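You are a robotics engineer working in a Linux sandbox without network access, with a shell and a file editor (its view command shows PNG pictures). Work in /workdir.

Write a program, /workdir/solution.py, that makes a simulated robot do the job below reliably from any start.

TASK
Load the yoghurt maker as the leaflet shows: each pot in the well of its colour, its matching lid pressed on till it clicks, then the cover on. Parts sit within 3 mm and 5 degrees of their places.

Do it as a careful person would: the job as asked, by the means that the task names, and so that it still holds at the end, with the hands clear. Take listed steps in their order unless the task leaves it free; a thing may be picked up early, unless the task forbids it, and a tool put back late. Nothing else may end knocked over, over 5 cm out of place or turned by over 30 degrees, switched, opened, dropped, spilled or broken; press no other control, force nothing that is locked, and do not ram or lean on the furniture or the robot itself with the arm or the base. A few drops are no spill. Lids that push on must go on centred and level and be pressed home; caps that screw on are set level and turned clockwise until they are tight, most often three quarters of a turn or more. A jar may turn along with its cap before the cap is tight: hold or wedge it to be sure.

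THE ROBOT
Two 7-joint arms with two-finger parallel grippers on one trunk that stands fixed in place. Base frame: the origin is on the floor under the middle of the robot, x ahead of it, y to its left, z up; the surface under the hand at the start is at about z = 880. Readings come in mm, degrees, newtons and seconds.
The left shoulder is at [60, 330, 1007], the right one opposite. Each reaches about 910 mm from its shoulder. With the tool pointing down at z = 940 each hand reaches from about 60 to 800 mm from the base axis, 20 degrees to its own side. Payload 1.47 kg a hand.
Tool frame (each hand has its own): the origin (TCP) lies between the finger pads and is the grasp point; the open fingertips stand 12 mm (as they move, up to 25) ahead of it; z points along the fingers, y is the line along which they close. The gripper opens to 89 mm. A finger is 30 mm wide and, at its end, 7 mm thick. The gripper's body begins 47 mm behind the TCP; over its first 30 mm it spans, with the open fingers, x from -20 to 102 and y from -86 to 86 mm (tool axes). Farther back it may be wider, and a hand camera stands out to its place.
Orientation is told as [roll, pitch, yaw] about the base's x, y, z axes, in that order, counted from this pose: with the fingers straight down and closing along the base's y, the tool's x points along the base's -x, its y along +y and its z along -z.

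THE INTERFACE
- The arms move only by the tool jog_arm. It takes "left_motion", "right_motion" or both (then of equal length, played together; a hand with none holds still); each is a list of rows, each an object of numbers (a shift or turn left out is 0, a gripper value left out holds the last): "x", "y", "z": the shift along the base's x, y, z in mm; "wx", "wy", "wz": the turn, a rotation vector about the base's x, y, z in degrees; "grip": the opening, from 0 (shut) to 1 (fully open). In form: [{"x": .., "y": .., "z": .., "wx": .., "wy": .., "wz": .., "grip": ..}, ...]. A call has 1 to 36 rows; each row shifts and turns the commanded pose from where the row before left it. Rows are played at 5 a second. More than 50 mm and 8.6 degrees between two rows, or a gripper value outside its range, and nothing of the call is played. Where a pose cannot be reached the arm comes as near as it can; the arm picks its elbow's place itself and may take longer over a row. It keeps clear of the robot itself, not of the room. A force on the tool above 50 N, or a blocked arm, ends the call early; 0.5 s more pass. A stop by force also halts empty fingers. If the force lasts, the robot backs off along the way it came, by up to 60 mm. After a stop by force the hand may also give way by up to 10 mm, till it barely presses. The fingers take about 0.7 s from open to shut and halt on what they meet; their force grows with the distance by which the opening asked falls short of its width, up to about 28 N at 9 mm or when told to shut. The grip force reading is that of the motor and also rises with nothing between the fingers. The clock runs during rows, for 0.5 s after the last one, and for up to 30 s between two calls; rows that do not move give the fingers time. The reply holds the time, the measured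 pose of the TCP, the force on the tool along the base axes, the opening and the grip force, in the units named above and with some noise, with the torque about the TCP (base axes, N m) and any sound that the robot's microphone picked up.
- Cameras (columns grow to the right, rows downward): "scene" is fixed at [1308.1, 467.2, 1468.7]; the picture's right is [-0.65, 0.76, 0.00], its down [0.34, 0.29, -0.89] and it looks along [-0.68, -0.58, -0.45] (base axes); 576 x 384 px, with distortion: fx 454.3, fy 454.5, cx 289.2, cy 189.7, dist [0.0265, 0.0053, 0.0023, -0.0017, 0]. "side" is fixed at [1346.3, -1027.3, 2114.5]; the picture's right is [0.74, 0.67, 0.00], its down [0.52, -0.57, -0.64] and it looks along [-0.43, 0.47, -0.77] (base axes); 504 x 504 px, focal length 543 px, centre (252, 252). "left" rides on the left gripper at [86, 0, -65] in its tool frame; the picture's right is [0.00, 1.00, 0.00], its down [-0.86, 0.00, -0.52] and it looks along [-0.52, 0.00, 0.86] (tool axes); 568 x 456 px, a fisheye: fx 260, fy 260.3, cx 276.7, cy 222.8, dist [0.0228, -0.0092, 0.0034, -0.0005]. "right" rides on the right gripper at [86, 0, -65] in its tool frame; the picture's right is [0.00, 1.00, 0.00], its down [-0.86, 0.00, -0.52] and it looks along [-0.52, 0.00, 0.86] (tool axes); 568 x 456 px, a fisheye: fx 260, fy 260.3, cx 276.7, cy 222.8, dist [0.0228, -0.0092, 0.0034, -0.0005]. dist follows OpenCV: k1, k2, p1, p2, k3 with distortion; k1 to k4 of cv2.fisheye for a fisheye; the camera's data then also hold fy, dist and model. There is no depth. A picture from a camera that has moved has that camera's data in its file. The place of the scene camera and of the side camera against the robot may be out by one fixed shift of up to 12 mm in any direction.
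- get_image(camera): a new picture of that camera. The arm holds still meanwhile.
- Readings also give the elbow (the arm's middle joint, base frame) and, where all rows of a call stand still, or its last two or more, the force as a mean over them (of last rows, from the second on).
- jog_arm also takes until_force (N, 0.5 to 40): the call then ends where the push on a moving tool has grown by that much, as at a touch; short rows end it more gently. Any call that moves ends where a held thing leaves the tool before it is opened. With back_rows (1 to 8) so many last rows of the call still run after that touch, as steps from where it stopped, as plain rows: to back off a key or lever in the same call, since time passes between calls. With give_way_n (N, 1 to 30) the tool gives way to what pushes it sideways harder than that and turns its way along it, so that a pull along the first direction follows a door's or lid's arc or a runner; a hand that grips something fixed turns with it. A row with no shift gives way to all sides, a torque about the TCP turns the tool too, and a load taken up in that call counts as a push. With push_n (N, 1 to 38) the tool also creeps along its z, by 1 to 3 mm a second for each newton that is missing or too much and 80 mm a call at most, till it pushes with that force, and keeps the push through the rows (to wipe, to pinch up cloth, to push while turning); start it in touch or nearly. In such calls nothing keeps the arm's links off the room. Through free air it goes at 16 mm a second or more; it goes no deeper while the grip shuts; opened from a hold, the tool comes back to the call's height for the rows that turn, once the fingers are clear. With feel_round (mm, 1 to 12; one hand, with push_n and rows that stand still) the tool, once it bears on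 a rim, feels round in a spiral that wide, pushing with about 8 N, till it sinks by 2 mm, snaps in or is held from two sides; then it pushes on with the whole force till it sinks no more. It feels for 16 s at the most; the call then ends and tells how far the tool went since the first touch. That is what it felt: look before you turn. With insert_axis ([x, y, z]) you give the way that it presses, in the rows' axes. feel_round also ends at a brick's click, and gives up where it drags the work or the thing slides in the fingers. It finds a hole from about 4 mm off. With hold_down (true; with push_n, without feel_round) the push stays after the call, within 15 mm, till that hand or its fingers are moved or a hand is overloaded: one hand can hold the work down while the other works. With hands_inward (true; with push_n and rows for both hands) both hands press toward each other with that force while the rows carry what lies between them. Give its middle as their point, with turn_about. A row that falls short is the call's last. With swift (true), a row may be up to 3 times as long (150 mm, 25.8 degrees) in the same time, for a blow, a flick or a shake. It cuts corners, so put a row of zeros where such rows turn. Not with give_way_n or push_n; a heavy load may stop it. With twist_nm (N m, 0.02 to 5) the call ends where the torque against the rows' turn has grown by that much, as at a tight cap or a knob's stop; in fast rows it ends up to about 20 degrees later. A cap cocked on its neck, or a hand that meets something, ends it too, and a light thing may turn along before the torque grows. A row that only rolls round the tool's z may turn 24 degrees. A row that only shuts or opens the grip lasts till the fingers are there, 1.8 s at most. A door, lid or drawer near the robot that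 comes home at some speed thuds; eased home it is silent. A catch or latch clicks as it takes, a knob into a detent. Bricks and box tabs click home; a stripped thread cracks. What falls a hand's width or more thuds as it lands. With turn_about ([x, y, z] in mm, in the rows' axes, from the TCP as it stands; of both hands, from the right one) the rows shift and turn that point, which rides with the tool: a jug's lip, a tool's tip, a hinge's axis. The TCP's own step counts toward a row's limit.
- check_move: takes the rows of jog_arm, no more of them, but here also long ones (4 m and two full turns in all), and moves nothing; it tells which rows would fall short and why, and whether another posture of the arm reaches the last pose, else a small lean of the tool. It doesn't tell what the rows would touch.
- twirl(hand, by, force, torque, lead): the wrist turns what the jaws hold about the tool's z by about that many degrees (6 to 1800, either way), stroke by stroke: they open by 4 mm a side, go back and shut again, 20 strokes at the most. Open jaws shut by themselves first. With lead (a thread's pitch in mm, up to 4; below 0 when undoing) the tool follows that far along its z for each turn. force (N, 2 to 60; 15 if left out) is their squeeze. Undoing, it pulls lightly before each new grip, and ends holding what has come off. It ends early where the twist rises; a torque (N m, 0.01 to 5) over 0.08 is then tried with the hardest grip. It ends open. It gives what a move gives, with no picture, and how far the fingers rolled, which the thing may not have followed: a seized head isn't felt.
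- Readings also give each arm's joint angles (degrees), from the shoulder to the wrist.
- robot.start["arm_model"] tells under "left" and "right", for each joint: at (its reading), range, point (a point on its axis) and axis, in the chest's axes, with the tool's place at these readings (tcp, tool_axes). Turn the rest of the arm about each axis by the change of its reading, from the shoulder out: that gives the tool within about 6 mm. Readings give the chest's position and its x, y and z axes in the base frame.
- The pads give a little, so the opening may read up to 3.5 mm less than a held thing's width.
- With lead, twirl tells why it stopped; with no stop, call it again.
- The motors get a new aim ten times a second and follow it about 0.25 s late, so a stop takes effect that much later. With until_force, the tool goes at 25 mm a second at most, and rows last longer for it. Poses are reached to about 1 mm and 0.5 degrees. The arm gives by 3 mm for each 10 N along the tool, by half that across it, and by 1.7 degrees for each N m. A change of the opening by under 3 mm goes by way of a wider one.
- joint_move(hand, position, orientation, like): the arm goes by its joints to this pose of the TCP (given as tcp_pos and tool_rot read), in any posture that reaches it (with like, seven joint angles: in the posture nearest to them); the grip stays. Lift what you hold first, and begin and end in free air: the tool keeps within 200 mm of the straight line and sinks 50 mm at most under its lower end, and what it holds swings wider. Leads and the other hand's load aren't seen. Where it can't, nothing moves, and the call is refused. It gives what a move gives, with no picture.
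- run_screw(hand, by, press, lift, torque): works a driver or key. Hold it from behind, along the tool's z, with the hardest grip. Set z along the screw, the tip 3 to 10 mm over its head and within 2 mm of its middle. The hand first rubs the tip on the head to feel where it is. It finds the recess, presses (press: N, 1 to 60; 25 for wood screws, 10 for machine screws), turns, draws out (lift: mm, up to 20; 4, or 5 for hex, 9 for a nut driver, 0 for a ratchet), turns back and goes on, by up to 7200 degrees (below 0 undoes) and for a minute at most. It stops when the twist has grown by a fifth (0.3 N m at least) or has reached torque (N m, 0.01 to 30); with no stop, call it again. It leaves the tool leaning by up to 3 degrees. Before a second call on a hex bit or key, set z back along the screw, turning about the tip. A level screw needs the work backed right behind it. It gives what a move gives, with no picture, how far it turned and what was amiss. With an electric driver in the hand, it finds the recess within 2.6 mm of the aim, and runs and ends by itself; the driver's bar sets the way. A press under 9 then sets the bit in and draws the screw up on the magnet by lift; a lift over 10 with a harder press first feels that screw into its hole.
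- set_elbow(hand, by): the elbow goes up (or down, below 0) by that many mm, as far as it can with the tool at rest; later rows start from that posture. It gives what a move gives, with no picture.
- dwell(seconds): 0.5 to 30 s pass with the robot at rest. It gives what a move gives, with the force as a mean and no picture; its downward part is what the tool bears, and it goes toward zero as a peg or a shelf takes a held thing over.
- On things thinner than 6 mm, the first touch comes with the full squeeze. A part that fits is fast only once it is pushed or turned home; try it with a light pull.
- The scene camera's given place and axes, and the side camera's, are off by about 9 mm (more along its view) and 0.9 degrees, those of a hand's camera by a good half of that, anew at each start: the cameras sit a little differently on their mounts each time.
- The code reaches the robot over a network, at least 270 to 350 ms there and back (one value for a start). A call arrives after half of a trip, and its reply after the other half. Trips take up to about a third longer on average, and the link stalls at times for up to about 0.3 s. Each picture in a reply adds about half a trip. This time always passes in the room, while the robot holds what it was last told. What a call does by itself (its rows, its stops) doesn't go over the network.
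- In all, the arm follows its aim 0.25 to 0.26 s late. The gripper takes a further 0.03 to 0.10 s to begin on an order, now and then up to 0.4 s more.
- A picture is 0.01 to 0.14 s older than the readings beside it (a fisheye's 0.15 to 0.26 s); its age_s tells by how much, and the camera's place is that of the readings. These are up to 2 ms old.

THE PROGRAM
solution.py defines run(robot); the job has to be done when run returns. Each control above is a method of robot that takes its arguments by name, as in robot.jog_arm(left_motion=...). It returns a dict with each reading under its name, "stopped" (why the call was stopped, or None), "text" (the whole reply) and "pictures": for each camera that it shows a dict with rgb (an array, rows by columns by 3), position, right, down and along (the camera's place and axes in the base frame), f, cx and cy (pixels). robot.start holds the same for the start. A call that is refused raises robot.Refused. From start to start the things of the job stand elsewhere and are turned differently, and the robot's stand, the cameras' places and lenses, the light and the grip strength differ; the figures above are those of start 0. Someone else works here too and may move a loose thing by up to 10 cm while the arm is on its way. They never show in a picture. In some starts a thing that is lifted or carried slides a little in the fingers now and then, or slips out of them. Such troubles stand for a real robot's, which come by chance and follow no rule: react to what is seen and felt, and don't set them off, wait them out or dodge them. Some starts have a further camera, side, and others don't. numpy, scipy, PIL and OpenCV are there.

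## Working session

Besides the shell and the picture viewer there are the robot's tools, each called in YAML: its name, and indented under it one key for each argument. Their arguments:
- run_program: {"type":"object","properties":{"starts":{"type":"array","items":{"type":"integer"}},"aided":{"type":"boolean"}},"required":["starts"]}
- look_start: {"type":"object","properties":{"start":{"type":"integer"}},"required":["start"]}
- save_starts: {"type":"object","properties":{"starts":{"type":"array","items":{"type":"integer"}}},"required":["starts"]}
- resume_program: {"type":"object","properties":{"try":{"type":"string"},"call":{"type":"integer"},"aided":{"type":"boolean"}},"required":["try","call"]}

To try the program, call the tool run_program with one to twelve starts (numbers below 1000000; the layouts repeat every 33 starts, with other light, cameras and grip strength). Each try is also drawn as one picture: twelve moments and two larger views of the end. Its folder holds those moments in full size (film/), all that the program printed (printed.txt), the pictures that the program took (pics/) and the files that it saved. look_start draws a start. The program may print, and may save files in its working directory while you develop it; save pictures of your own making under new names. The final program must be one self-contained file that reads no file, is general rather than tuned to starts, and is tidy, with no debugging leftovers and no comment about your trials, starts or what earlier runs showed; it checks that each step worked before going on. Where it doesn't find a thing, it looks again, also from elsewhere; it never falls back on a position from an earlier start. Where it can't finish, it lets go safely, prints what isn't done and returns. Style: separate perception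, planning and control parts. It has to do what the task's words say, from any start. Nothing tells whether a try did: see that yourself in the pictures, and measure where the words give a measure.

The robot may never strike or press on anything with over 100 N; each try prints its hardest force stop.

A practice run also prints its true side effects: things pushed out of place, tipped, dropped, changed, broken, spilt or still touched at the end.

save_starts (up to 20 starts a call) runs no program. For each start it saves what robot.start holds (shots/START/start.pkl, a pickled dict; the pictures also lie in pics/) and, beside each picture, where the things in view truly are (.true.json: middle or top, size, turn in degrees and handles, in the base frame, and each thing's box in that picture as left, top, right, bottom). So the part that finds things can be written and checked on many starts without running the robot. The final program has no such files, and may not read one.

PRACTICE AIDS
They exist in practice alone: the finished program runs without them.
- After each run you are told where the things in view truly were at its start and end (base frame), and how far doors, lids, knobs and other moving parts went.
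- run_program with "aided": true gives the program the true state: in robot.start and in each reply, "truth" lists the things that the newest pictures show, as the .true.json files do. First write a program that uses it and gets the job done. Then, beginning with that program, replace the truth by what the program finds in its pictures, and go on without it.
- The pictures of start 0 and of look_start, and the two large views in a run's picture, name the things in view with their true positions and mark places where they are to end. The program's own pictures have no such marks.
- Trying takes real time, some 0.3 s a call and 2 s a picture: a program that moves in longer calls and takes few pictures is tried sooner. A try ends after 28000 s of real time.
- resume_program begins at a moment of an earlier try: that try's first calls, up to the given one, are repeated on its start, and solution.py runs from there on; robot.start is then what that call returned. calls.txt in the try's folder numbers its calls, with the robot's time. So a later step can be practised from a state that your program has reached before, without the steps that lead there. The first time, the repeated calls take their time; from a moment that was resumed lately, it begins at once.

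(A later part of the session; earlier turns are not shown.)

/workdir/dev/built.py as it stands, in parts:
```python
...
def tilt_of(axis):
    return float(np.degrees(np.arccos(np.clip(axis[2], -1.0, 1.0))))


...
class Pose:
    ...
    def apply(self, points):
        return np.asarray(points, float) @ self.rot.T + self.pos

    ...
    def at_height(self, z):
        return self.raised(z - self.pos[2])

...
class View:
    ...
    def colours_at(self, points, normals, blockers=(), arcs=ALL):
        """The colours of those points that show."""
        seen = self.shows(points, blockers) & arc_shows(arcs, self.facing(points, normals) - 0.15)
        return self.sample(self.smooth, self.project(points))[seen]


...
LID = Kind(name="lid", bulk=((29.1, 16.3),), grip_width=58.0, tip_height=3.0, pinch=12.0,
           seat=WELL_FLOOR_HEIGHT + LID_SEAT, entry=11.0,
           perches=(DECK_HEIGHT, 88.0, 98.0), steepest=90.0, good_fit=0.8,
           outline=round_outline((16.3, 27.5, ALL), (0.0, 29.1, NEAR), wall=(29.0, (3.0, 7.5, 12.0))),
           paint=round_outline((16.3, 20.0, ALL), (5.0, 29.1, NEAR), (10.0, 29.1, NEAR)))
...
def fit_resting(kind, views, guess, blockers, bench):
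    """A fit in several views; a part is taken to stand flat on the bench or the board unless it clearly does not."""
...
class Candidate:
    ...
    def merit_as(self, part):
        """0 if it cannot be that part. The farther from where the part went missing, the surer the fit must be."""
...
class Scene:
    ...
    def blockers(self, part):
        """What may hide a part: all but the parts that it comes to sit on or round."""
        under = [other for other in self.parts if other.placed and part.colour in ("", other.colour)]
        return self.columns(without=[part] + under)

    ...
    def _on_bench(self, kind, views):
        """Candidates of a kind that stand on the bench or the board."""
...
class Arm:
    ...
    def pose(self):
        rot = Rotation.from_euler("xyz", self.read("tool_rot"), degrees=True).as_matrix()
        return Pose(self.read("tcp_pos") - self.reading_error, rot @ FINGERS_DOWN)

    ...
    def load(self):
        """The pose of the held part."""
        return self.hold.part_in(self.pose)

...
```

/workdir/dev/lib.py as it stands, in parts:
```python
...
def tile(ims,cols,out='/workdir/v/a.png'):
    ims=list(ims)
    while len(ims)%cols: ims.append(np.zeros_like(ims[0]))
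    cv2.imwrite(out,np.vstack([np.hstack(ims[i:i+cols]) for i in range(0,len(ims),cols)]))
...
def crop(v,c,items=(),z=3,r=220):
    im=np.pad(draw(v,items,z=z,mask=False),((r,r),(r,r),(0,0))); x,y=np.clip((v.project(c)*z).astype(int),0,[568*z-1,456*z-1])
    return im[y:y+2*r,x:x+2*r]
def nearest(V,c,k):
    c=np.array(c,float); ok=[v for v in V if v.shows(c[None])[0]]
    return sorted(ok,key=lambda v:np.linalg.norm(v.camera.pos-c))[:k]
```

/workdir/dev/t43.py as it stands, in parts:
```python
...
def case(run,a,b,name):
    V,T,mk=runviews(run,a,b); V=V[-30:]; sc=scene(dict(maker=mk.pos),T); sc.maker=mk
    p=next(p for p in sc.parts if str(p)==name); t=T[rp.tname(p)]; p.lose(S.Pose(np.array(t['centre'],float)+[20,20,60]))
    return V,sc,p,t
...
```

run_program:
  starts: [42,52,37,51,44]
  aided: true

```text
start 42: the program ran to its end; ended at 1060 s after 507 calls; force stops 0; side effects: none; picture: runs/027_start42/film.png
truly, at the start (base frame, mm): yoghurt maker middle [605.0, -230.0, 905.0], turned -90.0 degrees; plain yoghurt pot middle [666.0, -40.0, 925.0], turned 116.0 degrees; strawberry yoghurt pot middle [610.0, 125.0, 925.0], turned -65.0 degrees; lemon yoghurt pot middle [697.0, 211.0, 925.0], turned -110.0 degrees; pistachio yoghurt pot middle [610.0, 211.0, 925.0], turned -74.0 degrees; blueberry yoghurt pot middle [437.0, -122.0, 916.0], turned 179.0 degrees; chocolate yoghurt pot middle [697.0, 125.0, 925.0], turned -101.0 degrees; yoghurt maker cover middle [606.0, -482.0, 927.0], turned -97.0 degrees; white pot lid middle [487.0, 181.0, 897.0], turned -32.0 degrees; red pot lid middle [535.0, -64.0, 897.0], turned 15.0 degrees; yellow pot lid middle [388.0, -22.0, 888.0], turned -46.0 degrees; green pot lid middle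 [426.0, 69.0, 888.0], turned -171.0 degrees; blue pot lid middle [610.0, 39.0, 897.0], turned 90.0 degrees; brown pot lid middle [515.0, 23.0, 897.0], turned -173.0 degrees; lever middle [662.0, 370.0, 1069.0], turned to 0.1 degrees (shut 0.0, open 85.0); yoghurt pot board middle [610.0, 82.0, 884.0], turned -90.0 degrees
truly, at the end (base frame, mm): yoghurt maker middle [605.0, -230.0, 905.0], turned -90.0 degrees; plain yoghurt pot middle [609.0, -301.0, 940.0], turned 21.0 degrees; strawberry yoghurt pot middle [672.0, -265.0, 940.0], turned -174.0 degrees; lemon yoghurt pot middle [670.0, -194.0, 940.0], turned 155.0 degrees; pistachio yoghurt pot middle [608.0, -157.0, 940.0], turned 162.0 degrees; blueberry yoghurt pot middle [547.0, -193.0, 940.0], turned 86.0 degrees; chocolate yoghurt pot middle [546.0, -265.0, 940.0], turned 179.0 degrees; yoghurt maker cover middle [608.0, -231.0, 971.0], turned -71.0 degrees; white pot lid middle [609.0, -301.0, 973.0], turned 148.0 degrees; red pot lid middle [672.0, -265.0, 973.0], turned 6.0 degrees; yellow pot lid middle [670.0, -194.0, 973.0], turned -97.0 degrees; green pot lid middle [608.0, -157.0, 973.0], turned 168.0 degrees; blue pot lid middle [547.0, -193.0, 973.0], turned -12.0 degrees; brown pot lid middle [546.0, -265.0, 973.0], turned -82.0 degrees; walnut middle [507.0, 502.0, 903.0], turned -54.0 degrees; nut bowl middle [520.0, 510.0, 901.0], turned 90.0 degrees
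truly, parts that move: lever turns from 0 (shut) to 85 (open) degrees: 0.1 at the start, 0.1 to 0.1 on the way, 0.1 at the end; switch turns from -7 (shut) to 7 (open) degrees: -7 at the start, -7 to -7 on the way, -7 at the end; sandwich press switch turns from -7 (shut) to 7 (open) degrees: -7 at the start, -7 to -7 on the way, -7 at the end; second upper bench drawer from the left slides from 0 (shut) to 405 (open) mm: 0 at the start, 0 to 0 on the way, 0 at the end; reamer turns from 0 (shut) to 90 (open) degrees: 0 at the start, 0 to 0 on the way, 0 at the end; third upper bench drawer from the left slides from 0 (shut) to 405 (open) mm: 0 at the start, 0 to 0 on the way, 0 at the end; second lower bench drawer from the left slides from 0 (shut) to 405 (open) mm: 0 at the start, 0 to 0 on the way, 0 at the end
faults {'red lid': 'flip2', 'brown lid': 'flip2'}
flipping red lid
red lid: it does not show where it was let go; looking again
flipping brown lid
brown lid: it does not show where it was let go; looking again
The yoghurt maker is loaded and covered.
real 2018 cpu 240 MB 350

start 52: the program ran to its end; ended at 1099 s after 555 calls; force stops 0; side effects: none; picture: runs/027_start52/film.png
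truly, at the start (base frame, mm): yoghurt maker middle [605.0, -280.0, 905.0], turned -90.0 degrees; plain yoghurt pot middle [697.0, -11.0, 925.0], turned -92.0 degrees; strawberry yoghurt pot middle [604.0, 169.0, 925.0], turned -23.0 degrees; lemon yoghurt pot middle [697.0, 161.0, 925.0], turned -110.0 degrees; pistachio yoghurt pot middle [397.0, 83.0, 916.0], turned -35.0 degrees; blueberry yoghurt pot middle [685.0, -86.0, 925.0], turned 5.0 degrees; chocolate yoghurt pot middle [697.0, 75.0, 925.0], turned -101.0 degrees; yoghurt maker cover middle [602.0, -543.0, 927.0], turned -104.0 degrees; white pot lid middle [499.0, 188.0, 897.0], turned -44.0 degrees; red pot lid middle [496.0, -115.0, 897.0], turned 63.0 degrees; yellow pot lid middle [390.0, -4.0, 888.0], turned 178.0 degrees; green pot lid middle [521.0, 100.0, 897.0], turned -85.0 degrees; blue pot lid middle [588.0, -124.0, 897.0], turned -86.0 degrees; brown pot lid middle [594.0, -20.0, 897.0], turned 159.0 degrees; lever middle [662.0, 320.0, 1069.0], turned to 0.1 degrees (shut 0.0, open 85.0); yoghurt pot board middle [610.0, 32.0, 884.0], turned -90.0 degrees
truly, at the end (base frame, mm): yoghurt maker middle [605.0, -280.0, 905.0], turned -90.0 degrees; plain yoghurt pot middle [609.0, -352.0, 940.0], turned -72.0 degrees; strawberry yoghurt pot middle [671.0, -315.0, 940.0], turned -165.0 degrees; lemon yoghurt pot middle [671.0, -244.0, 940.0], turned -134.0 degrees; pistachio yoghurt pot middle [607.0, -208.0, 940.0], turned -73.0 degrees; blueberry yoghurt pot middle [547.0, -243.0, 940.0], turned -85.0 degrees; chocolate yoghurt pot middle [546.0, -315.0, 940.0], turned 166.0 degrees; yoghurt maker cover middle [608.0, -279.0, 971.0], turned -77.0 degrees; white pot lid middle [609.0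, -352.0, 973.0], turned 134.0 degrees; red pot lid middle [671.0, -315.0, 973.0], turned -51.0 degrees; yellow pot lid middle [671.0, -244.0, 973.0], turned -173.0 degrees; green pot lid middle [607.0, -208.0, 973.0], turned 133.0 degrees; blue pot lid middle [547.0, -243.0, 973.0], turned -140.0 degrees; brown pot lid middle [546.0, -315.0, 973.0], turned 121.0 degrees; nut bowl middle [520.0, 460.0, 901.0], turned 90.0 degrees; walnut middle [521.0, 475.0, 902.0], turned -178.0 degrees
truly, parts that move: lever turns from 0 (shut) to 85 (open) degrees: 0.1 at the start, 0.1 to 0.1 on the way, 0.1 at the end; switch turns from -7 (shut) to 7 (open) degrees: -7 at the start, -7 to -7 on the way, -7 at the end; vent key slides from 0 (shut) to 2 (open) mm: -0 at the start, -0 to -0 on the way, -0 at the end; second upper bench drawer from the left slides from 0 (shut) to 405 (open) mm: 0 at the start, 0 to 0 on the way, 0 at the end; sandwich press switch turns from -7 (shut) to 7 (open) degrees: -7 at the start, -7 to -7 on the way, -7 at the end; reamer turns from 0 (shut) to 90 (open) degrees: 0 at the start, 0 to 0 on the way, 0 at the end; third upper bench drawer from the left slides from 0 (shut) to 405 (open) mm: 0 at the start, 0 to 0 on the way, 0 at the end
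faults {'white lid': 'flip2', 'green lid': 'flip2'}
yellow pot: the fingers did not get round it; looking again
yellow lid: it slipped out of the fingers; looking again
flipping white lid
white lid: there is no room for the hand; looking again
flipping green lid
green lid: there is no room for the hand; looking again
green lid: it does not show where it was let go; looking again
green lid: it does not show where it was let go; looking again
The yoghurt maker is loaded and covered.
real 2014 cpu 139 MB 301

start 37: the program ran to its end; ended at 653 s after 294 calls; force stops 0; side effects: none; picture: runs/027_start37/film.png
truly, at the start (base frame, mm): yoghurt maker middle [605.0, -180.0, 905.0], turned -90.0 degrees; plain yoghurt pot middle [694.0, 18.0, 925.0], turned 29.0 degrees; strawberry yoghurt pot middle [610.0, 175.0, 925.0], turned -65.0 degrees; lemon yoghurt pot middle [697.0, 261.0, 925.0], turned -110.0 degrees; pistachio yoghurt pot middle [610.0, 261.0, 925.0], turned -74.0 degrees; blueberry yoghurt pot middle [415.0, -61.0, 916.0], turned 71.0 degrees; chocolate yoghurt pot middle [697.0, 175.0, 925.0], turned -101.0 degrees; yoghurt maker cover middle [537.0, -453.0, 927.0], turned 91.0 degrees; white pot lid middle [343.0, 58.0, 888.0], turned -81.0 degrees; red pot lid middle [523.0, 3.0, 897.0], turned 90.0 degrees; yellow pot lid middle [610.0, 3.0, 897.0], turned 90.0 degrees; green pot lid middle [523.0, 175.0, 897.0], turned 90.0 degrees; blue pot lid middle [610.0, 89.0, 897.0], turned 90.0 degrees; brown pot lid middle [523.0, 89.0, 897.0], turned 90.0 degrees; yoghurt pot board middle [610.0, 132.0, 884.0], turned -90.0 degrees; lever middle [662.0, 420.0, 1069.0], turned to 0.1 degrees (shut 0.0, open 85.0)
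truly, at the end (base frame, mm): yoghurt maker middle [605.0, -180.0, 905.0], turned -90.0 degrees; plain yoghurt pot middle [608.0, -252.0, 940.0], turned -99.0 degrees; strawberry yoghurt pot middle [671.0, -215.0, 940.0], turned -161.0 degrees; lemon yoghurt pot middle [671.0, -144.0, 940.0], turned 172.0 degrees; pistachio yoghurt pot middle [607.0, -108.0, 940.0], turned -153.0 degrees; blueberry yoghurt pot middle [546.0, -145.0, 940.0], turned 61.0 degrees; chocolate yoghurt pot middle [546.0, -215.0, 940.0], turned 177.0 degrees; yoghurt maker cover middle [537.0, -453.0, 927.0], turned 91.0 degrees; white pot lid middle [343.0, 58.0, 888.0], turned -81.0 degrees; red pot lid middle [523.0, 3.0, 897.0], turned 90.0 degrees; yellow pot lid middle [322.0, -185.0, 888.0], turned -168.0 degrees; green pot lid middle [523.0, 175.0, 897.0], turned 90.0 degrees; blue pot lid middle [610.0, 89.0, 897.0], turned 90.0 degrees; brown pot lid middle [523.0, 89.0, 897.0], turned 90.0 degrees; lever middle [662.0, 420.0, 1069.0], turned to 0.1 degrees (shut 0.0, open 85.0); walnut middle [507.0, 552.0, 903.0], turned -54.0 degrees
truly, parts that move: lever turns from 0 (shut) to 85 (open) degrees: 0.1 at the start, 0.1 to 0.1 on the way, 0.1 at the end; switch turns from -7 (shut) to 7 (open) degrees: -7 at the start, -7 to -7 on the way, -7 at the end; sandwich press switch turns from -7 (shut) to 7 (open) degrees: -7 at the start, -7 to -7 on the way, -7 at the end; reamer turns from 0 (shut) to 90 (open) degrees: 0 at the start, 0 to 0 on the way, 0 at the end
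faults {'yellow lid': 'flip2', 'blue lid': 'flip1'}
flipping yellow lid
yellow lid: it slipped out of the fingers; looking again
yellow lid: it does not show where it was let go; looking again
yellow lid: the right arm did not get where it was sent; looking again
Stopped: the right arm did not get where it was sent.
Not in place: yellow lid, red lid, white lid, brown lid, blue lid, green lid, cover.
real 1130 cpu 89 MB 299

start 51: the program ran to its end; ended at 746 s after 356 calls; force stops 0; side effects: none; picture: runs/027_start51/film.png
truly, at the start (base frame, mm): yoghurt maker middle [605.0, -230.0, 905.0], turned -90.0 degrees; plain yoghurt pot middle [697.0, 39.0, 925.0], turned -92.0 degrees; strawberry yoghurt pot middle [656.0, 212.0, 925.0], turned -130.0 degrees; lemon yoghurt pot middle [367.0, 141.0, 916.0], turned 23.0 degrees; pistachio yoghurt pot middle [395.0, 240.0, 916.0], turned -44.0 degrees; blueberry yoghurt pot middle [697.0, -47.0, 925.0], turned -83.0 degrees; chocolate yoghurt pot middle [697.0, 116.0, 925.0], turned 96.0 degrees; yoghurt maker cover middle [606.0, -497.0, 927.0], turned -90.0 degrees; white pot lid middle [523.0, 211.0, 897.0], turned 90.0 degrees; red pot lid middle [481.0, -69.0, 895.0], turned 10.0 degrees; yellow pot lid middle [573.0, -50.0, 897.0], turned 2.0 degrees; green pot lid middle [523.0, 125.0, 897.0], turned 90.0 degrees; blue pot lid middle [611.0, 91.0, 897.0], turned -158.0 degrees; brown pot lid middle [379.0, 32.0, 888.0], turned 108.0 degrees; yoghurt pot board middle [610.0, 82.0, 884.0], turned -90.0 degrees; lever middle [662.0, 370.0, 1069.0], turned to 0.1 degrees (shut 0.0, open 85.0)
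truly, at the end (base frame, mm): yoghurt maker middle [605.0, -230.0, 905.0], turned -90.0 degrees; plain yoghurt pot middle [608.0, -301.0, 940.0], turned 11.0 degrees; strawberry yoghurt pot middle [671.0, -265.0, 940.0], turned 113.0 degrees; lemon yoghurt pot middle [670.0, -195.0, 940.0], turned -22.0 degrees; pistachio yoghurt pot middle [608.0, -157.0, 940.0], turned -102.0 degrees; blueberry yoghurt pot middle [546.0, -193.0, 940.0], turned 170.0 degrees; chocolate yoghurt pot middle [546.0, -267.0, 940.0], turned 9.0 degrees; yoghurt maker cover middle [606.0, -497.0, 927.0], turned -90.0 degrees; white pot lid middle [608.0, -301.0, 973.0], turned -153.0 degrees; red pot lid middle [671.0, -265.0, 973.0], turned 27.0 degrees; yellow pot lid middle [665.0, -152.0, 954.0], turned 13.0 degrees; green pot lid middle [523.0, 125.0, 897.0], turned 90.0 degrees; blue pot lid middle [611.0, 91.0, 897.0], turned -158.0 degrees; brown pot lid middle [379.0, 32.0, 888.0], turned 108.0 degrees; walnut middle [507.0, 502.0, 903.0], turned -54.0 degrees; nut bowl middle [520.0, 510.0, 901.0], turned 90.0 degrees
truly, parts that move: lever turns from 0 (shut) to 85 (open) degrees: 0.1 at the start, 0.1 to 0.1 on the way, 0.1 at the end; switch turns from -7 (shut) to 7 (open) degrees: -7 at the start, -7 to -7 on the way, -7 at the end; second upper bench drawer from the left slides from 0 (shut) to 405 (open) mm: 0 at the start, 0 to 0 on the way, 0 at the end; sandwich press switch turns from -7 (shut) to 7 (open) degrees: -7 at the start, -7 to -7 on the way, -7 at the end; reamer turns from 0 (shut) to 90 (open) degrees: 0 at the start, 0 to 0 on the way, 0 at the end; third upper bench drawer from the left slides from 0 (shut) to 405 (open) mm: 0 at the start, 0 to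 0 on the way, 0 at the end
faults {'yellow lid': 'near30', 'brown lid': 'near70', 'green lid': 'mid'}
drop yellow lid near30 [-15.  24.  24.]
yellow lid: it slipped out of the fingers; looking again
Stopped: the yellow lid is lost or cannot be gripped where it is.
Not in place: yellow lid, brown lid, blue lid, green lid, cover.
real 1363 cpu 157 MB 344

start 44: the program ran to its end; ended at 1525 s after 670 calls; force stops 0; side effects: none; picture: runs/027_start44/film.png
truly, at the start (base frame, mm): yoghurt maker middle [609.0, -238.0, 905.0], turned -89.0 degrees; plain yoghurt pot middle [697.0, 39.0, 925.0], turned -92.0 degrees; strawberry yoghurt pot middle [611.0, 181.0, 925.0], turned 17.0 degrees; lemon yoghurt pot middle [697.0, 211.0, 925.0], turned -110.0 degrees; pistachio yoghurt pot middle [523.0, 232.0, 925.0], turned -115.0 degrees; blueberry yoghurt pot middle [697.0, -47.0, 925.0], turned -83.0 degrees; chocolate yoghurt pot middle [697.0, 125.0, 925.0], turned -101.0 degrees; yoghurt maker cover middle [586.0, -490.0, 927.0], turned -88.0 degrees; white pot lid middle [392.0, 168.0, 888.0], turned -140.0 degrees; red pot lid middle [612.0, -64.0, 897.0], turned -36.0 degrees; yellow pot lid middle [423.0, -188.0, 888.0], turned -153.0 degrees; green pot lid middle [523.0, 125.0, 897.0], turned 90.0 degrees; blue pot lid middle [581.0, 28.0, 897.0], turned -17.0 degrees; brown pot lid middle [342.0, -83.0, 888.0], turned 93.0 degrees; lever middle [662.0, 370.0, 1069.0], turned to 0.1 degrees (shut 0.0, open 85.0); yoghurt pot board middle [610.0, 82.0, 884.0], turned -90.0 degrees
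truly, at the end (base frame, mm): yoghurt maker middle [609.0, -238.0, 905.0], turned -89.0 degrees; plain yoghurt pot middle [613.0, -309.0, 940.0], turned 6.0 degrees; strawberry yoghurt pot middle [675.0, -272.0, 940.0], turned -90.0 degrees; lemon yoghurt pot middle [675.0, -201.0, 940.0], turned 154.0 degrees; pistachio yoghurt pot middle [611.0, -165.0, 940.0], turned 112.0 degrees; blueberry yoghurt pot middle [550.0, -203.0, 940.0], turned 175.0 degrees; chocolate yoghurt pot middle [549.0, -274.0, 940.0], turned 165.0 degrees; yoghurt maker cover middle [586.0, -490.0, 927.0], turned -88.0 degrees; white pot lid middle [331.0, 72.0, 888.0], turned 166.0 degrees; red pot lid middle [675.0, -272.0, 973.0], turned -125.0 degrees; yellow pot lid middle [675.0, -201.0, 973.0], turned 179.0 degrees; green pot lid middle [523.0, 125.0, 897.0], turned 90.0 degrees; blue pot lid middle [581.0, 28.0, 897.0], turned -17.0 degrees; brown pot lid middle [342.0, -83.0, 888.0], turned 93.0 degrees; walnut middle [507.0, 502.0, 903.0], turned -54.0 degrees; lever middle [662.0, 370.0, 1069.0], turned to 0.1 degrees (shut 0.0, open 85.0)
truly, parts that move: lever turns from 0 (shut) to 85 (open) degrees: 0.1 at the start, 0.1 to 0.1 on the way, 0.1 at the end; switch turns from -7 (shut) to 7 (open) degrees: -7 at the start, -7 to -7 on the way, -7 at the end; second upper bench drawer from the left slides from 0 (shut) to 405 (open) mm: 0 at the start, 0 to 0 on the way, 0 at the end; sandwich press switch turns from -7 (shut) to 7 (open) degrees: -7 at the start, -7 to -7 on the way, -7 at the end; reamer turns from 0 (shut) to 90 (open) degrees: 0 at the start, 0 to 0 on the way, 0 at the end; third upper bench drawer from the left slides from 0 (shut) to 405 (open) mm: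 0 at the start, 0 to 0 on the way, 0 at the end
faults {'white lid': 'flip2', 'green lid': 'flip2'}
flipping white lid
white lid: flipped on purpose; looking again
white lid: it does not go down into its place; looking again
white lid: it does not go down into its place; looking again
white lid: it does not go down into its place; looking again
white lid: it does not go down into its place; looking again
white lid: it does not go down into its place; looking again
white lid: it does not go down into its place; looking again
white lid: it does not go down into its place; looking again
Stopped: the white lid does not go to its place.
Not in place: white lid, brown lid, blue lid, green lid, cover.
real 2949 cpu 105 MB 299
```

```bash
cd /workdir; grep -E "lid|unseated" runs/027_start37/fits.txt | grep -E "yellow|unseated" | cut -c1-140; cd dev; python3 show.py 027_start37 280 294 J | cut -c1-420; echo; grep -E "white lid" ../runs/027_start44/fits.txt | head -32 | cut -c1-140
```

```text
     yellow lid: tilt 0.0/0 err [-1.5 -0.3  1.4] 
199 plan yellow lid left cost 18.6 pitch 56 spot 96 UPTURNED
202 sight yellow lid OK q 0.68 d [0.4 2.9 0. ] tilt 0.0/0 err [-1.1  2.6  1.4] col 0.1
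207  hand yellow lid OK q 0.90 d [1.9 1.  2.7] tilt 0.5/0 err [1.4 1.7 4.7] 
     yellow lid: tilt 0.0/180 err [-3.   1.7  1.4] 
230 unseated 10 []
230 plan yellow lid right cost 18.7 pitch 56 spot 96 UPTURNED
232 sight yellow lid OK q 0.59 d [ 4.9  0.2 -0. ] tilt 0.0/180 err [1.9 1.9 1.4] col 0.1
237  hand yellow lid OK q 0.75 d [-0.9  0.3 -1.9] tilt 0.4/179 err [-0.4  0.3  0.2] 
239  hand yellow lid OK q 0.83 d [-0.1  0.6  0.4] tilt 95.6/85 err [-0.3 -0.9  1.4] 
244 sight yellow lid NONE q 0.30 d [-0.7 -0.5 -0.5] tilt 93.6/180 err [-1.6 36.5 22.2] col 0.7
     yellow lid: tilt 0.0/180 err [-1.8  2.   1.4] 
268 unseated 10 []
268 plan yellow lid right cost 19.3 pitch 56 spot 96 UPTURNED
270 sight yellow lid OK q 0.60 d [ 2.6 -5.   0. ] tilt 0.0/180 err [ 0.8 -3.   1.4] col 0.1
270 plan yellow lid right cost 19.9 pitch 56 spot 96 UPTURNED
272 sight yellow lid OK q 0.81 d [-0.9  3.3 -0.1] tilt 0.0/180 err [-0.1  0.2  1.3] col 0.2
277  hand yellow lid OK q 0.83 d [-0.7  0.7 -1.1] tilt 0.3/180 err [-1.1  0.1  1.7] 
280 632 r 0 d [0 0 0] p [ 306.2 -145.4  962.5] e [ 0.1 -0.1  0. ] [-1.2, -30.1, -102.6] F [0.7, 0.6, 0.0] g 57.5 J [-2, 37, 70, 106, 145, -95, -176] [ 249. -288. 1228.] right 200.0 right hand out of reach, approached as far as the arm can: row 1
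281 634 r 27 d [102.4  34.5  -8.5] p [ 316.9 -141.2  968.1] e [-91.7 -30.3  14.1] [-0.6, -20.1, -93.0] F [0.0, -0.1, 0.5] g 57.5 J [-14, 45, 90, 112, 135, -95, -176] [ 274. -331. 1214.] right hand out of reach, approached as far as the arm can: row 5 (row 5: joint 6, 7 at its end (1 is at the shoulder); short by 5.0 mm and 3.0 degrees)
282 635 r 0 d [0 0 0] p [ 316.8 -141.   968.2] e [-0.1  0.2  0.1] [-0.6, -20.1, -93.0] F [-0.2, -0.3, 0.3] g 57.5 J [-14, 45, 90, 112, 135, -95, -176] [ 274. -331. 1214.] right 200.0 right hand out of reach, approached as far as the arm can: row 1
283 636 r 23 d [ 91.8  30.1 -14.2] p [ 317.6 -140.   967.8] e [-91.  -29.1  13.8] [-0.1, -18.0, -90.9] F [0.6, 0.0, 0.1] g 57.5 J [-16, 48, 94, 114, 133, -95, -175] [ 280. -340. 1207.] right hand out of reach, approached as far as the arm can: row 1 (row 1: joint 6, 7 at its end (1 is at the shoulder); short by 3.0 mm and 2.0 degrees)
284 640 r 29 d [  0.    0.  -82.9] p [ 318.1 -142.   923.3] e [ 0.5 -2.  38.4] [-0.2, -18.0, -90.9] F [-0.8, 1.3, 1.9] g 57.5 J [-15, 50, 90, 118, 129, -90, -173] [ 288. -339. 1196.] 4.0 TOUCH
285 642 r 1 d [0 0 0] p [ 318.3 -142.5  923.3] e [ 0.2 -0.5  0. ] [-0.1, -18.0, -90.9] F [-0.1, 0.1, -0.5] g 68.4 J [-16, 50, 90, 118, 129, -90, -173] [ 288. -339. 1196.]
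286 643 r 4 d [-0.5  2.  44.5] p [ 317.5 -139.9  968.4] e [-0.3  0.6  0.6] [-0.1, -18.0, -91.0] F [-0.5, 0.6, -0.4] g 68.4 J [-16, 48, 94, 114, 133, -95, -175] [ 281. -341. 1208.]
287 644 r 0 d [0 0 0] p [ 317.5 -140.   968.2] e [ 0.  -0.1 -0.2] [-0.1, -18.0, -90.9] F [-1.0, -0.3, 0.3] g 68.4 J [-16, 48, 94, 114, 133, -95, -175] [ 281. -341. 1208.] right 200.0 right hand out of reach, approached as far as the arm can: row 1
288 646 r 10 d [  23.3 -280.5  201.2] p [ 316.6 -143.9  969.2] e [ -24.2  276.6 -200.2] [0.1, -17.4, -91.0] F [-0.3, -0.1, -0.4] g 88.4 J [-18, 47, 95, 115, 133, -94, -175] [ 278. -348. 1211.] right hand out of reach, approached as far as the arm can: row 1 (row 1: joint 6, 7 at its end (1 is at the shoulder); short by 34.0 mm and 4.0 degrees)
289 647 r 0 d [0 0 0] p [ 316.7 -143.8  969.1] e [ 0.1  0.1 -0.1] [0.1, -17.4, -91.0] F [0.5, 0.4, -0.1] g 88.4 J [-18, 47, 95, 115, 133, -94, -175] [ 278. -348. 1211.] right 200.0 right hand out of reach, approached as far as the arm can: row 1
290 648 r 10 d [  24.1 -276.7  200.3] p [ 315.9 -146.5  971.1] e [ -24.9  274.  -198.3] [0.1, -17.4, -90.5] F [0.2, 0.0, -0.4] g 88.8 J [-19, 47, 96, 115, 133, -94, -176] [ 278. -351. 1213.] right hand out of reach, approached as far as the arm can: row 1 (row 1: joint 6, 7 at its end (1 is at the shoulder); short by 35.0 mm and 4.0 degrees)
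291 649 r 0 d [0 0 0] p [ 315.9 -146.4  971.1] e [0.  0.1 0. ] [0.1, -17.4, -90.5] F [-0.1, 0.0, -0.5] g 88.8 J [-19, 47, 96, 115, 133, -94, -176] [ 278. -351. 1213.] right 200.0 right hand out of reach, approached as far as the arm can: row 1
292 650 r 10 d [  24.9 -274.1  198.3] p [ 315.8 -149.2  972.3] e [ -25.   271.3 -197.1] [0.1, -17.4, -90.5] F [0.0, -0.1, 0.0] g 88.8 J [-20, 47, 96, 116, 133, -94, -176] [ 276. -352. 1212.] right hand out of reach, approached as far as the arm can: row 1 (row 1: joint 6, 7 at its end (1 is at the shoulder); short by 35.0 mm and 4.0 degrees)
293 651 r 0 d [0 0 0] p [ 315.9 -149.1  972.2] e [ 0.1  0.1 -0.1] [0.1, -17.4, -90.5] F [0.1, -1.1, -0.1] g 88.4 J [-20, 47, 96, 116, 133, -94, -176] [ 277. -353. 1212.] right 200.0 right hand out of reach, approached as far as the arm can: row 1
294 652 r 10 d [  24.9 -271.4  197.2] p [ 314.7 -151.9  973.2] e [ -26.1  268.6 -196.2] [0.4, -16.7, -90.1] F [0.1, -0.5, 0.2] g 88.4 J [-21, 48, 98, 117, 132, -95, -176] [ 277. -359. 1208.] right hand out of reach, approached as far as the arm can: row 1 (row 1: joint 6, 7 at its end (1 is at the shoulder); short by 38.0 mm and 4.0 degrees)

     white lid: tilt 0.0/0 err [-1.2  1.2  1.3] 
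244 plan white lid right cost 18.2 pitch 56 spot 96 UPTURNED
246 sight white lid OK q 0.40 d [ 1.9 -1.3  0. ] tilt 0.0/0 err [ 0.7 -0.1  1.3] col 0.0
251  hand white lid OK q 1.00 d [-0.   0.   3.9] tilt 0.6/0 err [ 0.5 -0.7  4.8] 
253  hand white lid OK q 0.86 d [-0.7 -0.9  1.1] tilt 104.6/97 err [-5.4  0.3  2.1] 
255  hand white lid OK q 0.89 d [ 0.2  0.7 -0.6] tilt 94.4/88 err [-5.4 -0.2  1.6] 
260 sight white lid OK q 0.82 d [ 3.2  1.2 -0.8] tilt 91.7/90 err [-0.8  0.4  1. ] col 0.4
260 plan white lid left cost 8.9 pitch -32 spot 0 
263 sight white lid OK q 0.72 d [2.9 1.7 0.4] tilt 90.3/90 err [2.1 2.4 1.1] col 0.4
268  hand white lid OK q 0.72 d [-0.1  0.4  0.3] tilt 90.6/90 err [2.2 1.5 1.2] 
270  hand white lid OK q 0.81 d [ 1.   0.3 -0.4] tilt 0.4/179 err [-0.5  1.2  0.8] 
275 sight white lid OK q 0.95 d [ 1.7  0.4 -0.1] tilt 0.0/180 err [0.7 1.4 1.2] col 0.4
     white lid: tilt 0.0/180 err [-2.6  0.9  1.3] 
298 plan white lid right cost 0.8 pitch 0  
300 sight white lid OK q 0.75 d [ 4.1 -1.3 -0. ] tilt 0.0/180 err [ 1.4 -0.4  1.3] col 0.7
305  hand white lid OK q 0.90 d [-0.3  1.   0.4] tilt 0.6/180 err [-0.4 -0.3  2.4] 
308  hand white lid OK q 0.90 d [-1.6 -0.2 -3.3] tilt 1.4/180 err [-3.3 -0.5 -0.5] 
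311   seat white lid False off [ 0.8 -0.3  9.4] False
314  hand white lid OK q 0.90 d [1.8 0.3 3.2] tilt 1.1/179 err [-0.9  0.   2. ] 
318   seat white lid False off [ 1.2  0.8 12.1] False
321  hand white lid OK q 0.88 d [0.  0.1 0.2] tilt 0.3/179 err [-1.2 -0.6  2.6] 
325   seat white lid False off [ 1.4  1.7 12.2] False
329  hand white lid OK q 0.93 d [ 1.5  0.4 -3.1] tilt 1.4/180 err [ 1.6  0.7 -0.9] 
     white lid: tilt 0.0/180 err [-2.2  1.6  1.3] 
354 plan white lid right cost 1.3 pitch 0  
356 sight white lid OK q 0.73 d [ 1.3 -3.  -0. ] tilt 0.0/180 err [-0.8 -1.4  1.3] col 0.7
361  hand white lid OK q 0.90 d [1.  1.3 0.3] tilt 0.4/179 err [-0.7 -0.5  2.4] 
364  hand white lid OK q 0.90 d [-0.  -0.  -0.1] tilt 0.2/180 err [-1.  -0.4  2.2] 
367   seat white lid False off [ 0.6 -0.1 12.2] False
370  hand white lid OK q 0.90 d [ 0.1 -0.   0. ] tilt 0.3/179 err [-0.9 -0.6  2.9] 
374   seat white lid False off [ 1.5  1.2 12.3] False
377  hand white lid OK q 0.88 d [ 0.1 -0.   0.1] tilt 0.3/179 err [-0.8 -0.4  2.6] 
```

```bash
cd /workdir; grep -E "red lid|brown lid" runs/027_start42/fits.txt | grep -v "^     brown lid: tilt 0.0/0" | cut -c1-120; echo;  grep -E "white lid|green lid" runs/027_start52/fits.txt | grep -v "^     .* lid: tilt 0.0/[03] " | cut -c1-120
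```

```text
     red lid: tilt 0.0/0 err [-0.   0.2  0.9] 
210 plan red lid left cost 18.5 pitch 56 spot 96 UPTURNED
214 sight red lid OK q 0.72 d [0.9 0.6 0. ] tilt 0.0/0 err [0.8 0.8 0.9] col 0.3
219  hand red lid OK q 0.97 d [1.  1.4 1.3] tilt 3.8/0 err [0.7 1.8 3.3] 
221  hand red lid OK q 0.83 d [-0.8 -0.  -0.4] tilt 96.6/96 err [-3.1 -0.2  1.2] 
226 sight red lid NONE q 0.16 d [-0.7  1.5  0.1] tilt 96.6/90 err [ -7.7 -11.6   0.9] col 0.5
     red lid: MISSING 
     red lid: MISSING 
     red lid: MISSING 
     red lid: tilt 90.3/90 err [-0.2 -0.7 -0.9]False 
290 plan red lid left cost 10.8 pitch -36 spot 0 
294 sight red lid OK q 0.93 d [-0.1  0.3 -0. ] tilt 90.2/90 err [-0.2 -0.3 -0.9] col 0.5
299  hand red lid OK q 1.00 d [ 0.2 -0.3  0.2] tilt 90.7/90 err [-0.1  0.1 -0.1] 
303  hand red lid OK q 0.88 d [0.1 1.1 0.6] tilt 2.0/0 err [0.2 0.8 1.1] 
308 sight red lid OK q 1.00 d [ 1.5 -1.7 -0. ] tilt 0.0/0 err [0.5 0.3 0.9] col 0.6
308 plan red lid right cost 0.9 pitch 0  
312 sight red lid OK q 0.90 d [ 0.1 -0.1 -0. ] tilt 0.0/0 err [0.6 0.2 0.8] col 0.7
317  hand red lid OK q 1.00 d [0.1 0.4 0.1] tilt 0.5/1 err [0.9 0.1 1.2] 
319  hand red lid OK q 0.93 d [-0.6 -0.2 -0.9] tilt 0.6/1 err [-0.9 -1.2 -0.2] 
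323   seat red lid True off [ 0.5 -0.1 -0.7] True
326 sight red lid OK q 0.92 d [ 0.9  0.1 -0.1] tilt 0.0/0 err [-1.  -1.   0.8] col 0.3
376 plan brown lid left cost 18.2 pitch 56 spot 96 UPTURNED
380 sight brown lid OK q 0.75 d [-0.3  0.9  0. ] tilt 0.0/0 err [1.2 0.4 0.9] col 0.0
385  hand brown lid OK q 1.00 d [0.3 1.1 1.3] tilt 1.1/1 err [1.4 1.  2.8] 
387  hand brown lid OK q 0.89 d [ 0.2 -0.6 -0.2] tilt 96.0/96 err [-2.9  0.5  1.2] 
392 sight brown lid NONE q 0.26 d [ 4.1  1.4 -0.3] tilt 94.3/90 err [ -1.9 -11.    0.7] col 0.3
     brown lid: MISSING 
     brown lid: MISSING 
     brown lid: MISSING 
     red lid: tilt 0.0/0 err [-1.7 -0.8  0.9]True 
     brown lid: tilt 89.8/90 err [-0.2 -0.4 -0.6]False 
455 plan brown lid left cost 10.7 pitch -36 spot 0 
459 sight brown lid OK q 0.92 d [0.1 0.  0.1] tilt 90.2/90 err [-0.1 -0.3 -0.6] col 0.4
464  hand brown lid OK q 0.98 d [-0.2 -0.2 -0.5] tilt 90.6/90 err [-0.5  0.3  0.6] 
467  hand brown lid OK q 1.00 d [ 1.1 -0.3 -0.3] tilt 0.6/1 err [0.8 0.8 1.2] 
472 sight brown lid OK q 0.98 d [-0.  -1.5 -0.1] tilt 0.0/0 err [1.  0.5 0.8] col 0.9
472 plan brown lid right cost 0.3 pitch 0  
476 sight brown lid OK q 0.92 d [-0.1  0.1 -0. ] tilt 0.0/0 err [0.9 0.6 0.8] col 0.4
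481  hand brown lid OK q 1.00 d [0.2 0.4 0.2] tilt 0.5/0 err [-0.1  0.9  0.5] 
483  hand brown lid OK q 0.76 d [ 0.6 -0.6 -1.1] tilt 1.0/0 err [ 1.3 -1.5 -0.2] 
487   seat brown lid True off [ 1.1 -0.  -1. ] True
490 sight brown lid OK q 0.81 d [ 0.4  0.6 -0.1] tilt 0.0/0 err [ 0.3 -0.3  0.8] col 0.2

284 plan white lid right cost 18.3 pitch 56 spot 96 UPTURNED
286 sight white lid OK q 0.70 d [ 0.2  0.3 -0. ] tilt 0.0/3 err [ 0.5 -0.2  1.7] col 1.0
291  hand white lid OK q 0.83 d [ 0.5 -0.4  1. ] tilt 0.5/3 err [-0.1 -0.4  2.2] 
294  hand white lid OK q 0.97 d [-2.9  0.6 -2.3] tilt 80.4/99 err [-3.5 -1.2  0.4] 
297  hand white lid OK q 0.61 d [ 0.5 -1.6 -8.3] tilt 0.5/20 err [ 0.2 -0.7 -3.9] 
299  hand white lid OK q 0.52 d [ 0.4  3.  12.6] tilt 0.3/20 err [0.2 1.4 9.1] 
301  hand white lid OK q 0.65 d [-0.1  0.   0.1] tilt 0.2/20 err [-0.3  1.9  9.6] 
     white lid: tilt 0.0/1 err [ 0.2 -0.2  1.7] 
325 plan white lid right cost 1.5 pitch -4  
327 sight white lid OK q 0.77 d [-0.2 -0.4  0.1] tilt 0.0/1 err [ 0.  -0.6  1.8] col 0.8
332  hand white lid OK q 0.95 d [-1.1 -0.4 -0.5] tilt 1.3/2 err [-0.2 -0.1  1.2] 
334  hand white lid OK q 0.95 d [-0.1  0.1 -0.2] tilt 1.6/1 err [-0.9 -0.7  1.3] 
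338   seat white lid True off [ 1.2 -0.3  0.2] True
341 sight white lid OK q 0.83 d [ 0.3 -0.9  0. ] tilt 0.0/0 err [-1.  -1.2  1.7] col 1.1
341 plan green lid left cost 18.2 pitch 56 spot 96 UPTURNED
345 sight green lid OK q 0.57 d [1.4 1.  0. ] tilt 0.0/0 err [0.3 0.3 1.7] col 0.3
350  hand green lid OK q 1.00 d [2.7 1.4 4.6] tilt 0.4/0 err [1.6 1.9 5.9] 
352  hand green lid OK q 0.97 d [ 2.2 -0.7 -1.6] tilt 88.0/97 err [-4.6  0.2  1.7] 
     green lid: tilt 0.0/180 err [-1.1 -0.7  1.7] 
376 plan green lid right cost 18.3 pitch 56 spot 96 UPTURNED
379 sight green lid OK q 1.00 d [ 0.8  0.1 -0. ] tilt 0.0/180 err [-0.4 -0.5  1.7] col 0.3
384  hand green lid OK q 0.93 d [ 0.2  0.3 -1.4] tilt 0.5/180 err [ 0.4 -0.6  0.8] 
387  hand green lid OK q 0.74 d [-1.6 -0.4  0. ] tilt 96.3/84 err [-1.5 -0.3  2. ] 
392 sight green lid NONE q 0.29 d [ 1.3  4.9 -0.1] tilt 95.8/180 err [-37.7   4.6  22.6] col 2.7
     green lid: tilt 0.0/180 err [-0.4 -0.7  1.7] 
417 plan green lid right cost 19.0 pitch 56 spot 96 UPTURNED
419 sight green lid OK q 1.00 d [ 0.1  0.1 -0.1] tilt 0.0/180 err [-0.3 -0.6  1.7] col 0.3
424  hand green lid OK q 0.75 d [ 0.   0.1 -1.8] tilt 0.2/180 err [ 0.2 -0.6  0.2] 
426  hand green lid OK q 0.79 d [ 0.3 -0.1 -1.5] tilt 96.1/84 err [-0.4 -1.4  1.3] 
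431 sight green lid NONE q 0.31 d [-5.   1.   0.2] tilt 96.6/180 err [-4.7 35.  22.8] col 2.6
     green lid: tilt 0.0/180 err [-0.2 -1.7  1.7] 
456 plan green lid right cost 19.5 pitch 56 spot 96 UPTURNED
458 sight green lid OK q 1.00 d [ 0.5  0.6 -0. ] tilt 0.0/180 err [ 0.3 -1.2  1.7] col 0.3
463  hand green lid OK q 0.79 d [  1.2  -0.  -13.7] tilt 7.5/180 err [  0.2  -0.7 -12.1] 
466  hand green lid OK q 0.86 d [-4.3  0.2 -0.9] tilt 96.0/91 err [ 8.2 -0.   0.7] 
471 sight green lid OK q 0.54 d [-3.8 -5.2  0.6] tilt 99.0/90 err [ 6.2 -1.   1.9] col 1.2
471 plan green lid left cost 6.8 pitch -32 spot 0 
475 sight green lid OK q 0.69 d [-3.4  2.   1.3] tilt 87.7/90 err [3.  0.9 2.2] col 0.5
480  hand green lid OK q 0.96 d [-1.1 -0.3 -2.9] tilt 90.0/90 err [0.8 0.4 0.1] 
482  hand green lid OK q 0.93 d [-0.2 -0.1  0.2] tilt 0.2/0 err [-0.8 -0.4  2. ] 
487 sight green lid OK q 1.00 d [ 0.3 -0.1  0. ] tilt 0.0/0 err [-1.7 -0.1  1.7] col 0.7
487 plan green lid right cost 0.6 pitch 0  
491 sight green lid OK q 0.94 d [ 1.2 -0.4 -0. ] tilt 0.0/0 err [-0.4 -0.5  1.7] col 0.8
496  hand green lid OK q 1.00 d [-0.2  0.1 -0.7] tilt 0.4/0 err [-0.1  0.2  1.5] 
499  hand green lid OK q 0.97 d [-0.4  0.2  0.7] tilt 0.5/0 err [-0.3 -0.4  2. ] 
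503   seat green lid True off [-0.2  0.3  0.4] True
506 sight green lid OK q 0.88 d [-0.4  0.2 -0.1] tilt 0.0/0 err [ 0.5 -0.2  1.7] col 0.6
```

```bash
cd /workdir/dev; python3 show.py 027_start37 267 279 J | cut -c1-250; python3 - <<'EOF'
import pickle,glob,numpy as np
for f in sorted(glob.glob('/workdir/runs/02[67]_*/log.pkl')):
    L=pickle.load(open(f,'rb'))
    print(f.split('/')[-2],[(h,sorted(round(r[h+'_joint angles'][5]) for n,k,r in L if n=='jog_arm' and h+'_motion' in k)[:8]) for h in ('left','right')])
EOF
cat > t48.py <<'EOF'
from t43 import *
ims=[]
for run,a,b,name in (('027_start44',276,298,'white lid'),('027_start44',333,354,'white lid'),('026_start42',271,294,'white lid'),('027_start37',209,230,'yellow lid')):
    V,sc,p,t=case(run,a,b,name)
    C=sc._on_bench(S.LID,V); c=max(C,key=lambda c:c.merit_as(p)); bl=sc.blockers(p)
    print(run,len(V),c.pose.pos,S.tilt_of(c.pose.axis),c.quality)
    out=[]
    for v in V:
        b=v.colours_at(c.pose.apply(S.LID_FACE+S.UP*S.LID.height),c.pose.axis,bl,S.NEAR).sum(-1)
        if len(b)>.7*len(S.LID_FACE): q=np.quantile(b,(.03,.1,.9)); out.append((q[0]/q[2],q[1]/q[2]))
    print(np.array(out).T)
    for k in (S.LID,S.UPTURNED_LID):
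        f,q=S.fit_resting(k,V,S.Pose(c.pose.apply(S.UP*8)).at_height(sc.bench),bl,sc.bench); print(f.pos,q)
    for v in nearest(V,t['centre'],3): ims.append(crop(v,np.array(t['centre'],float),[],r=140))
tile(ims,3)
EOF
OMP_NUM_THREADS=1 timeout 550 python3 t48.py
```

```text
267 573 r 6 d [-161.3  -28.7   -0.3] p [ 374.7  -84.3 1138.2] e [-2.1  3.9  1.7] [-0.1, -0.3, 7.9] F [0.3, -0.8, 0.6] g 89.0 J [36, -14, 2, 103, 0, 90, -150] [  43. -342. 1301.]
268 pic right
269 596 r 17 d [  27.3  -28.2 -186.2] p [ 402.6 -114.9  952.9] e [ 0.6 -2.4  0.9] [-0.4, 55.6, -63.8] F [0.0, 0.2, -0.1] g 68.9 J [19, 2, -14, 128, 51, 82, -134] [ 122. -322. 1296.]
270 pic right
271 612 r 22 d [-5.8  7.  -0.4] p [ 396.3 -107.9  952.3] e [-0.5  0.  -0.2] [0.0, 55.8, 133.8] F [-0.2, 0.2, -0.2] g 68.9 J [-69, -51, 110, 103, 170, -60, -80] [  20.  -89. 1176.]
272 pic right
273 616 r 7 d [ -1.2   4.  -28.9] p [ 394.8 -105.2  922.5] e [-0.3 -1.3 -0.9] [-0.1, 55.8, 133.9] F [0.1, 0.6, -0.1] g 68.9 J [-74, -48, 121, 104, 163, -59, -69] [  39.  -90. 1181.] 5.0
274 618 r 5 d [  1.1   4.5 -14.5] p [397.2 -99.7 909.7] e [1.3 1.  1.7] [0.0, 55.9, 133.9] F [0.3, 0.4, -0.4] g 68.9 J [-78, -47, 128, 104, 158, -60, -64] [  52.  -90. 1183.] 5.0
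275 620 r 1 d [0 0 0] p [397.2 -99.9 909.7] e [ 0.  -0.2  0. ] [0.0, 55.9, 133.9] F [-0.2, 0.1, 0.0] g 57.5 J [-78, -47, 128, 104, 158, -60, -64] [  52.  -90. 1183.]
276 621 r 4 d [-1.3 -1.  43.3] p [ 393.3 -100.1  951.3] e [-2.6  0.8 -1.7] [0.3, 56.3, 133.7] F [0.3, 0.3, -0.3] g 57.5 J [-77, -43, 126, 103, 156, -64, -66] [  49. -108. 1203.]
277 pic right
278 629 r 35 d [-94.5 -47.8   7.1] p [ 307.7 -144.1  962. ] e [8.9 3.8 3.6] [-0.7, -29.8, -103.3] F [0.2, -0.7, 0.7] g 57.5 J [-1, 37, 69, 106, 145, -95, -175] [ 249. -288. 1228.] right hand out of reach, approached as far as the arm can: row 30 (row
279 630 r 8 d [-6.3 -4.4 -1.9] p [ 306.1 -145.3  962.5] e [4.7 3.2 2.4] [-1.2, -30.1, -102.6] F [0.3, 0.1, 0.3] g 57.5 J [-2, 37, 70, 106, 145, -95, -176] [ 249. -288. 1228.] right hand out of reach, approached as far as the arm can: row 3 (row 3: jo
026_start36 [('left', [30, 30, 31, 35, 42, 45, 56, 57]), ('right', [40, 41, 41, 44, 44, 45, 50, 50])]
026_start42 [('left', [48, 48, 48, 52, 54, 55, 55, 56]), ('right', [52, 52, 55, 58, 58, 58, 58, 58])]
026_start51 [('left', [52, 52, 52, 56, 56, 56, 60, 60]), ('right', [50, 50, 54, 54, 58, 59, 59, 59])]
026_start52 [('left', [30, 30, 30, 34, 34, 34, 34, 35]), ('right', [26, 27, 28, 31, 37, 53, 53, 53])]
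026_start61 [('left', [54, 54, 54, 54, 54, 54, 57, 57]), ('right', [57, 57, 57, 57, 57, 57, 57, 58])]
026_start63 [('left', [68, 68, 68, 68, 68, 70, 70, 76]), ('right', [54, 54, 55, 60, 60, 62, 62, 63])]
027_start37 [('left', [48, 48, 48, 57, 59, 59, 59, 60]), ('right', [-95, -95, -95, -95, -95, -95, -94, -94])]
027_start42 [('left', [21, 21, 25, 26, 26, 26, 27, 29]), ('right', [51, 51, 52, 52, 52, 52, 55, 55])]
027_start44 [('left', [28, 28, 28, 35, 36, 54, 55, 55]), ('right', [45, 45, 45, 46, 47, 50, 52, 52])]
027_start51 [('left', [52, 52, 53, 55, 55, 56, 56, 56]), ('right', [38, 38, 40, 52, 52, 54, 55, 57])]
027_start52 [('left', [30, 30, 31, 35, 35, 40, 52, 52]), ('right', [23, 24, 24, 32, 32, 36, 36, 36])]
027_start44 10 [358.37  59.88 881.1 ] 0.0 0.7530864197530864
[[0.56 0.7  0.63]
 [0.69 0.79 0.79]]
[358.37  59.89 881.1 ] 0.7530864197530864
[360.3   59.97 881.1 ] 0.7731958762886598
027_start44 10 [354.83  60.59 881.1 ] 0.0 0.810126582278481
[[0.54 0.66]
 [0.63 0.8 ]]
[354.52  60.33 881.1 ] 0.782051282051282
[356.18  59.45 881.1 ] 0.7553191489361702
026_start42 10 [ 263.01 -116.28  886.38] 17.886001614091857 0.7407407407407407
[[0.43 0.55]
 [0.56 0.66]]
[ 262.98 -116.27  886.34] 0.7431192660550459
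[ 262.66 -117.12  881.2 ] 0.7542857142857143
027_start37 10 [ 312.51 -148.98  881.2 ] 0.0 0.8220338983050848
[[0.42 0.42]
 [0.53 0.57]]
[ 312.64 -148.78  881.2 ] 0.8461538461538461
[ 313.04 -148.25  881.2 ] 0.6523809523809524
```

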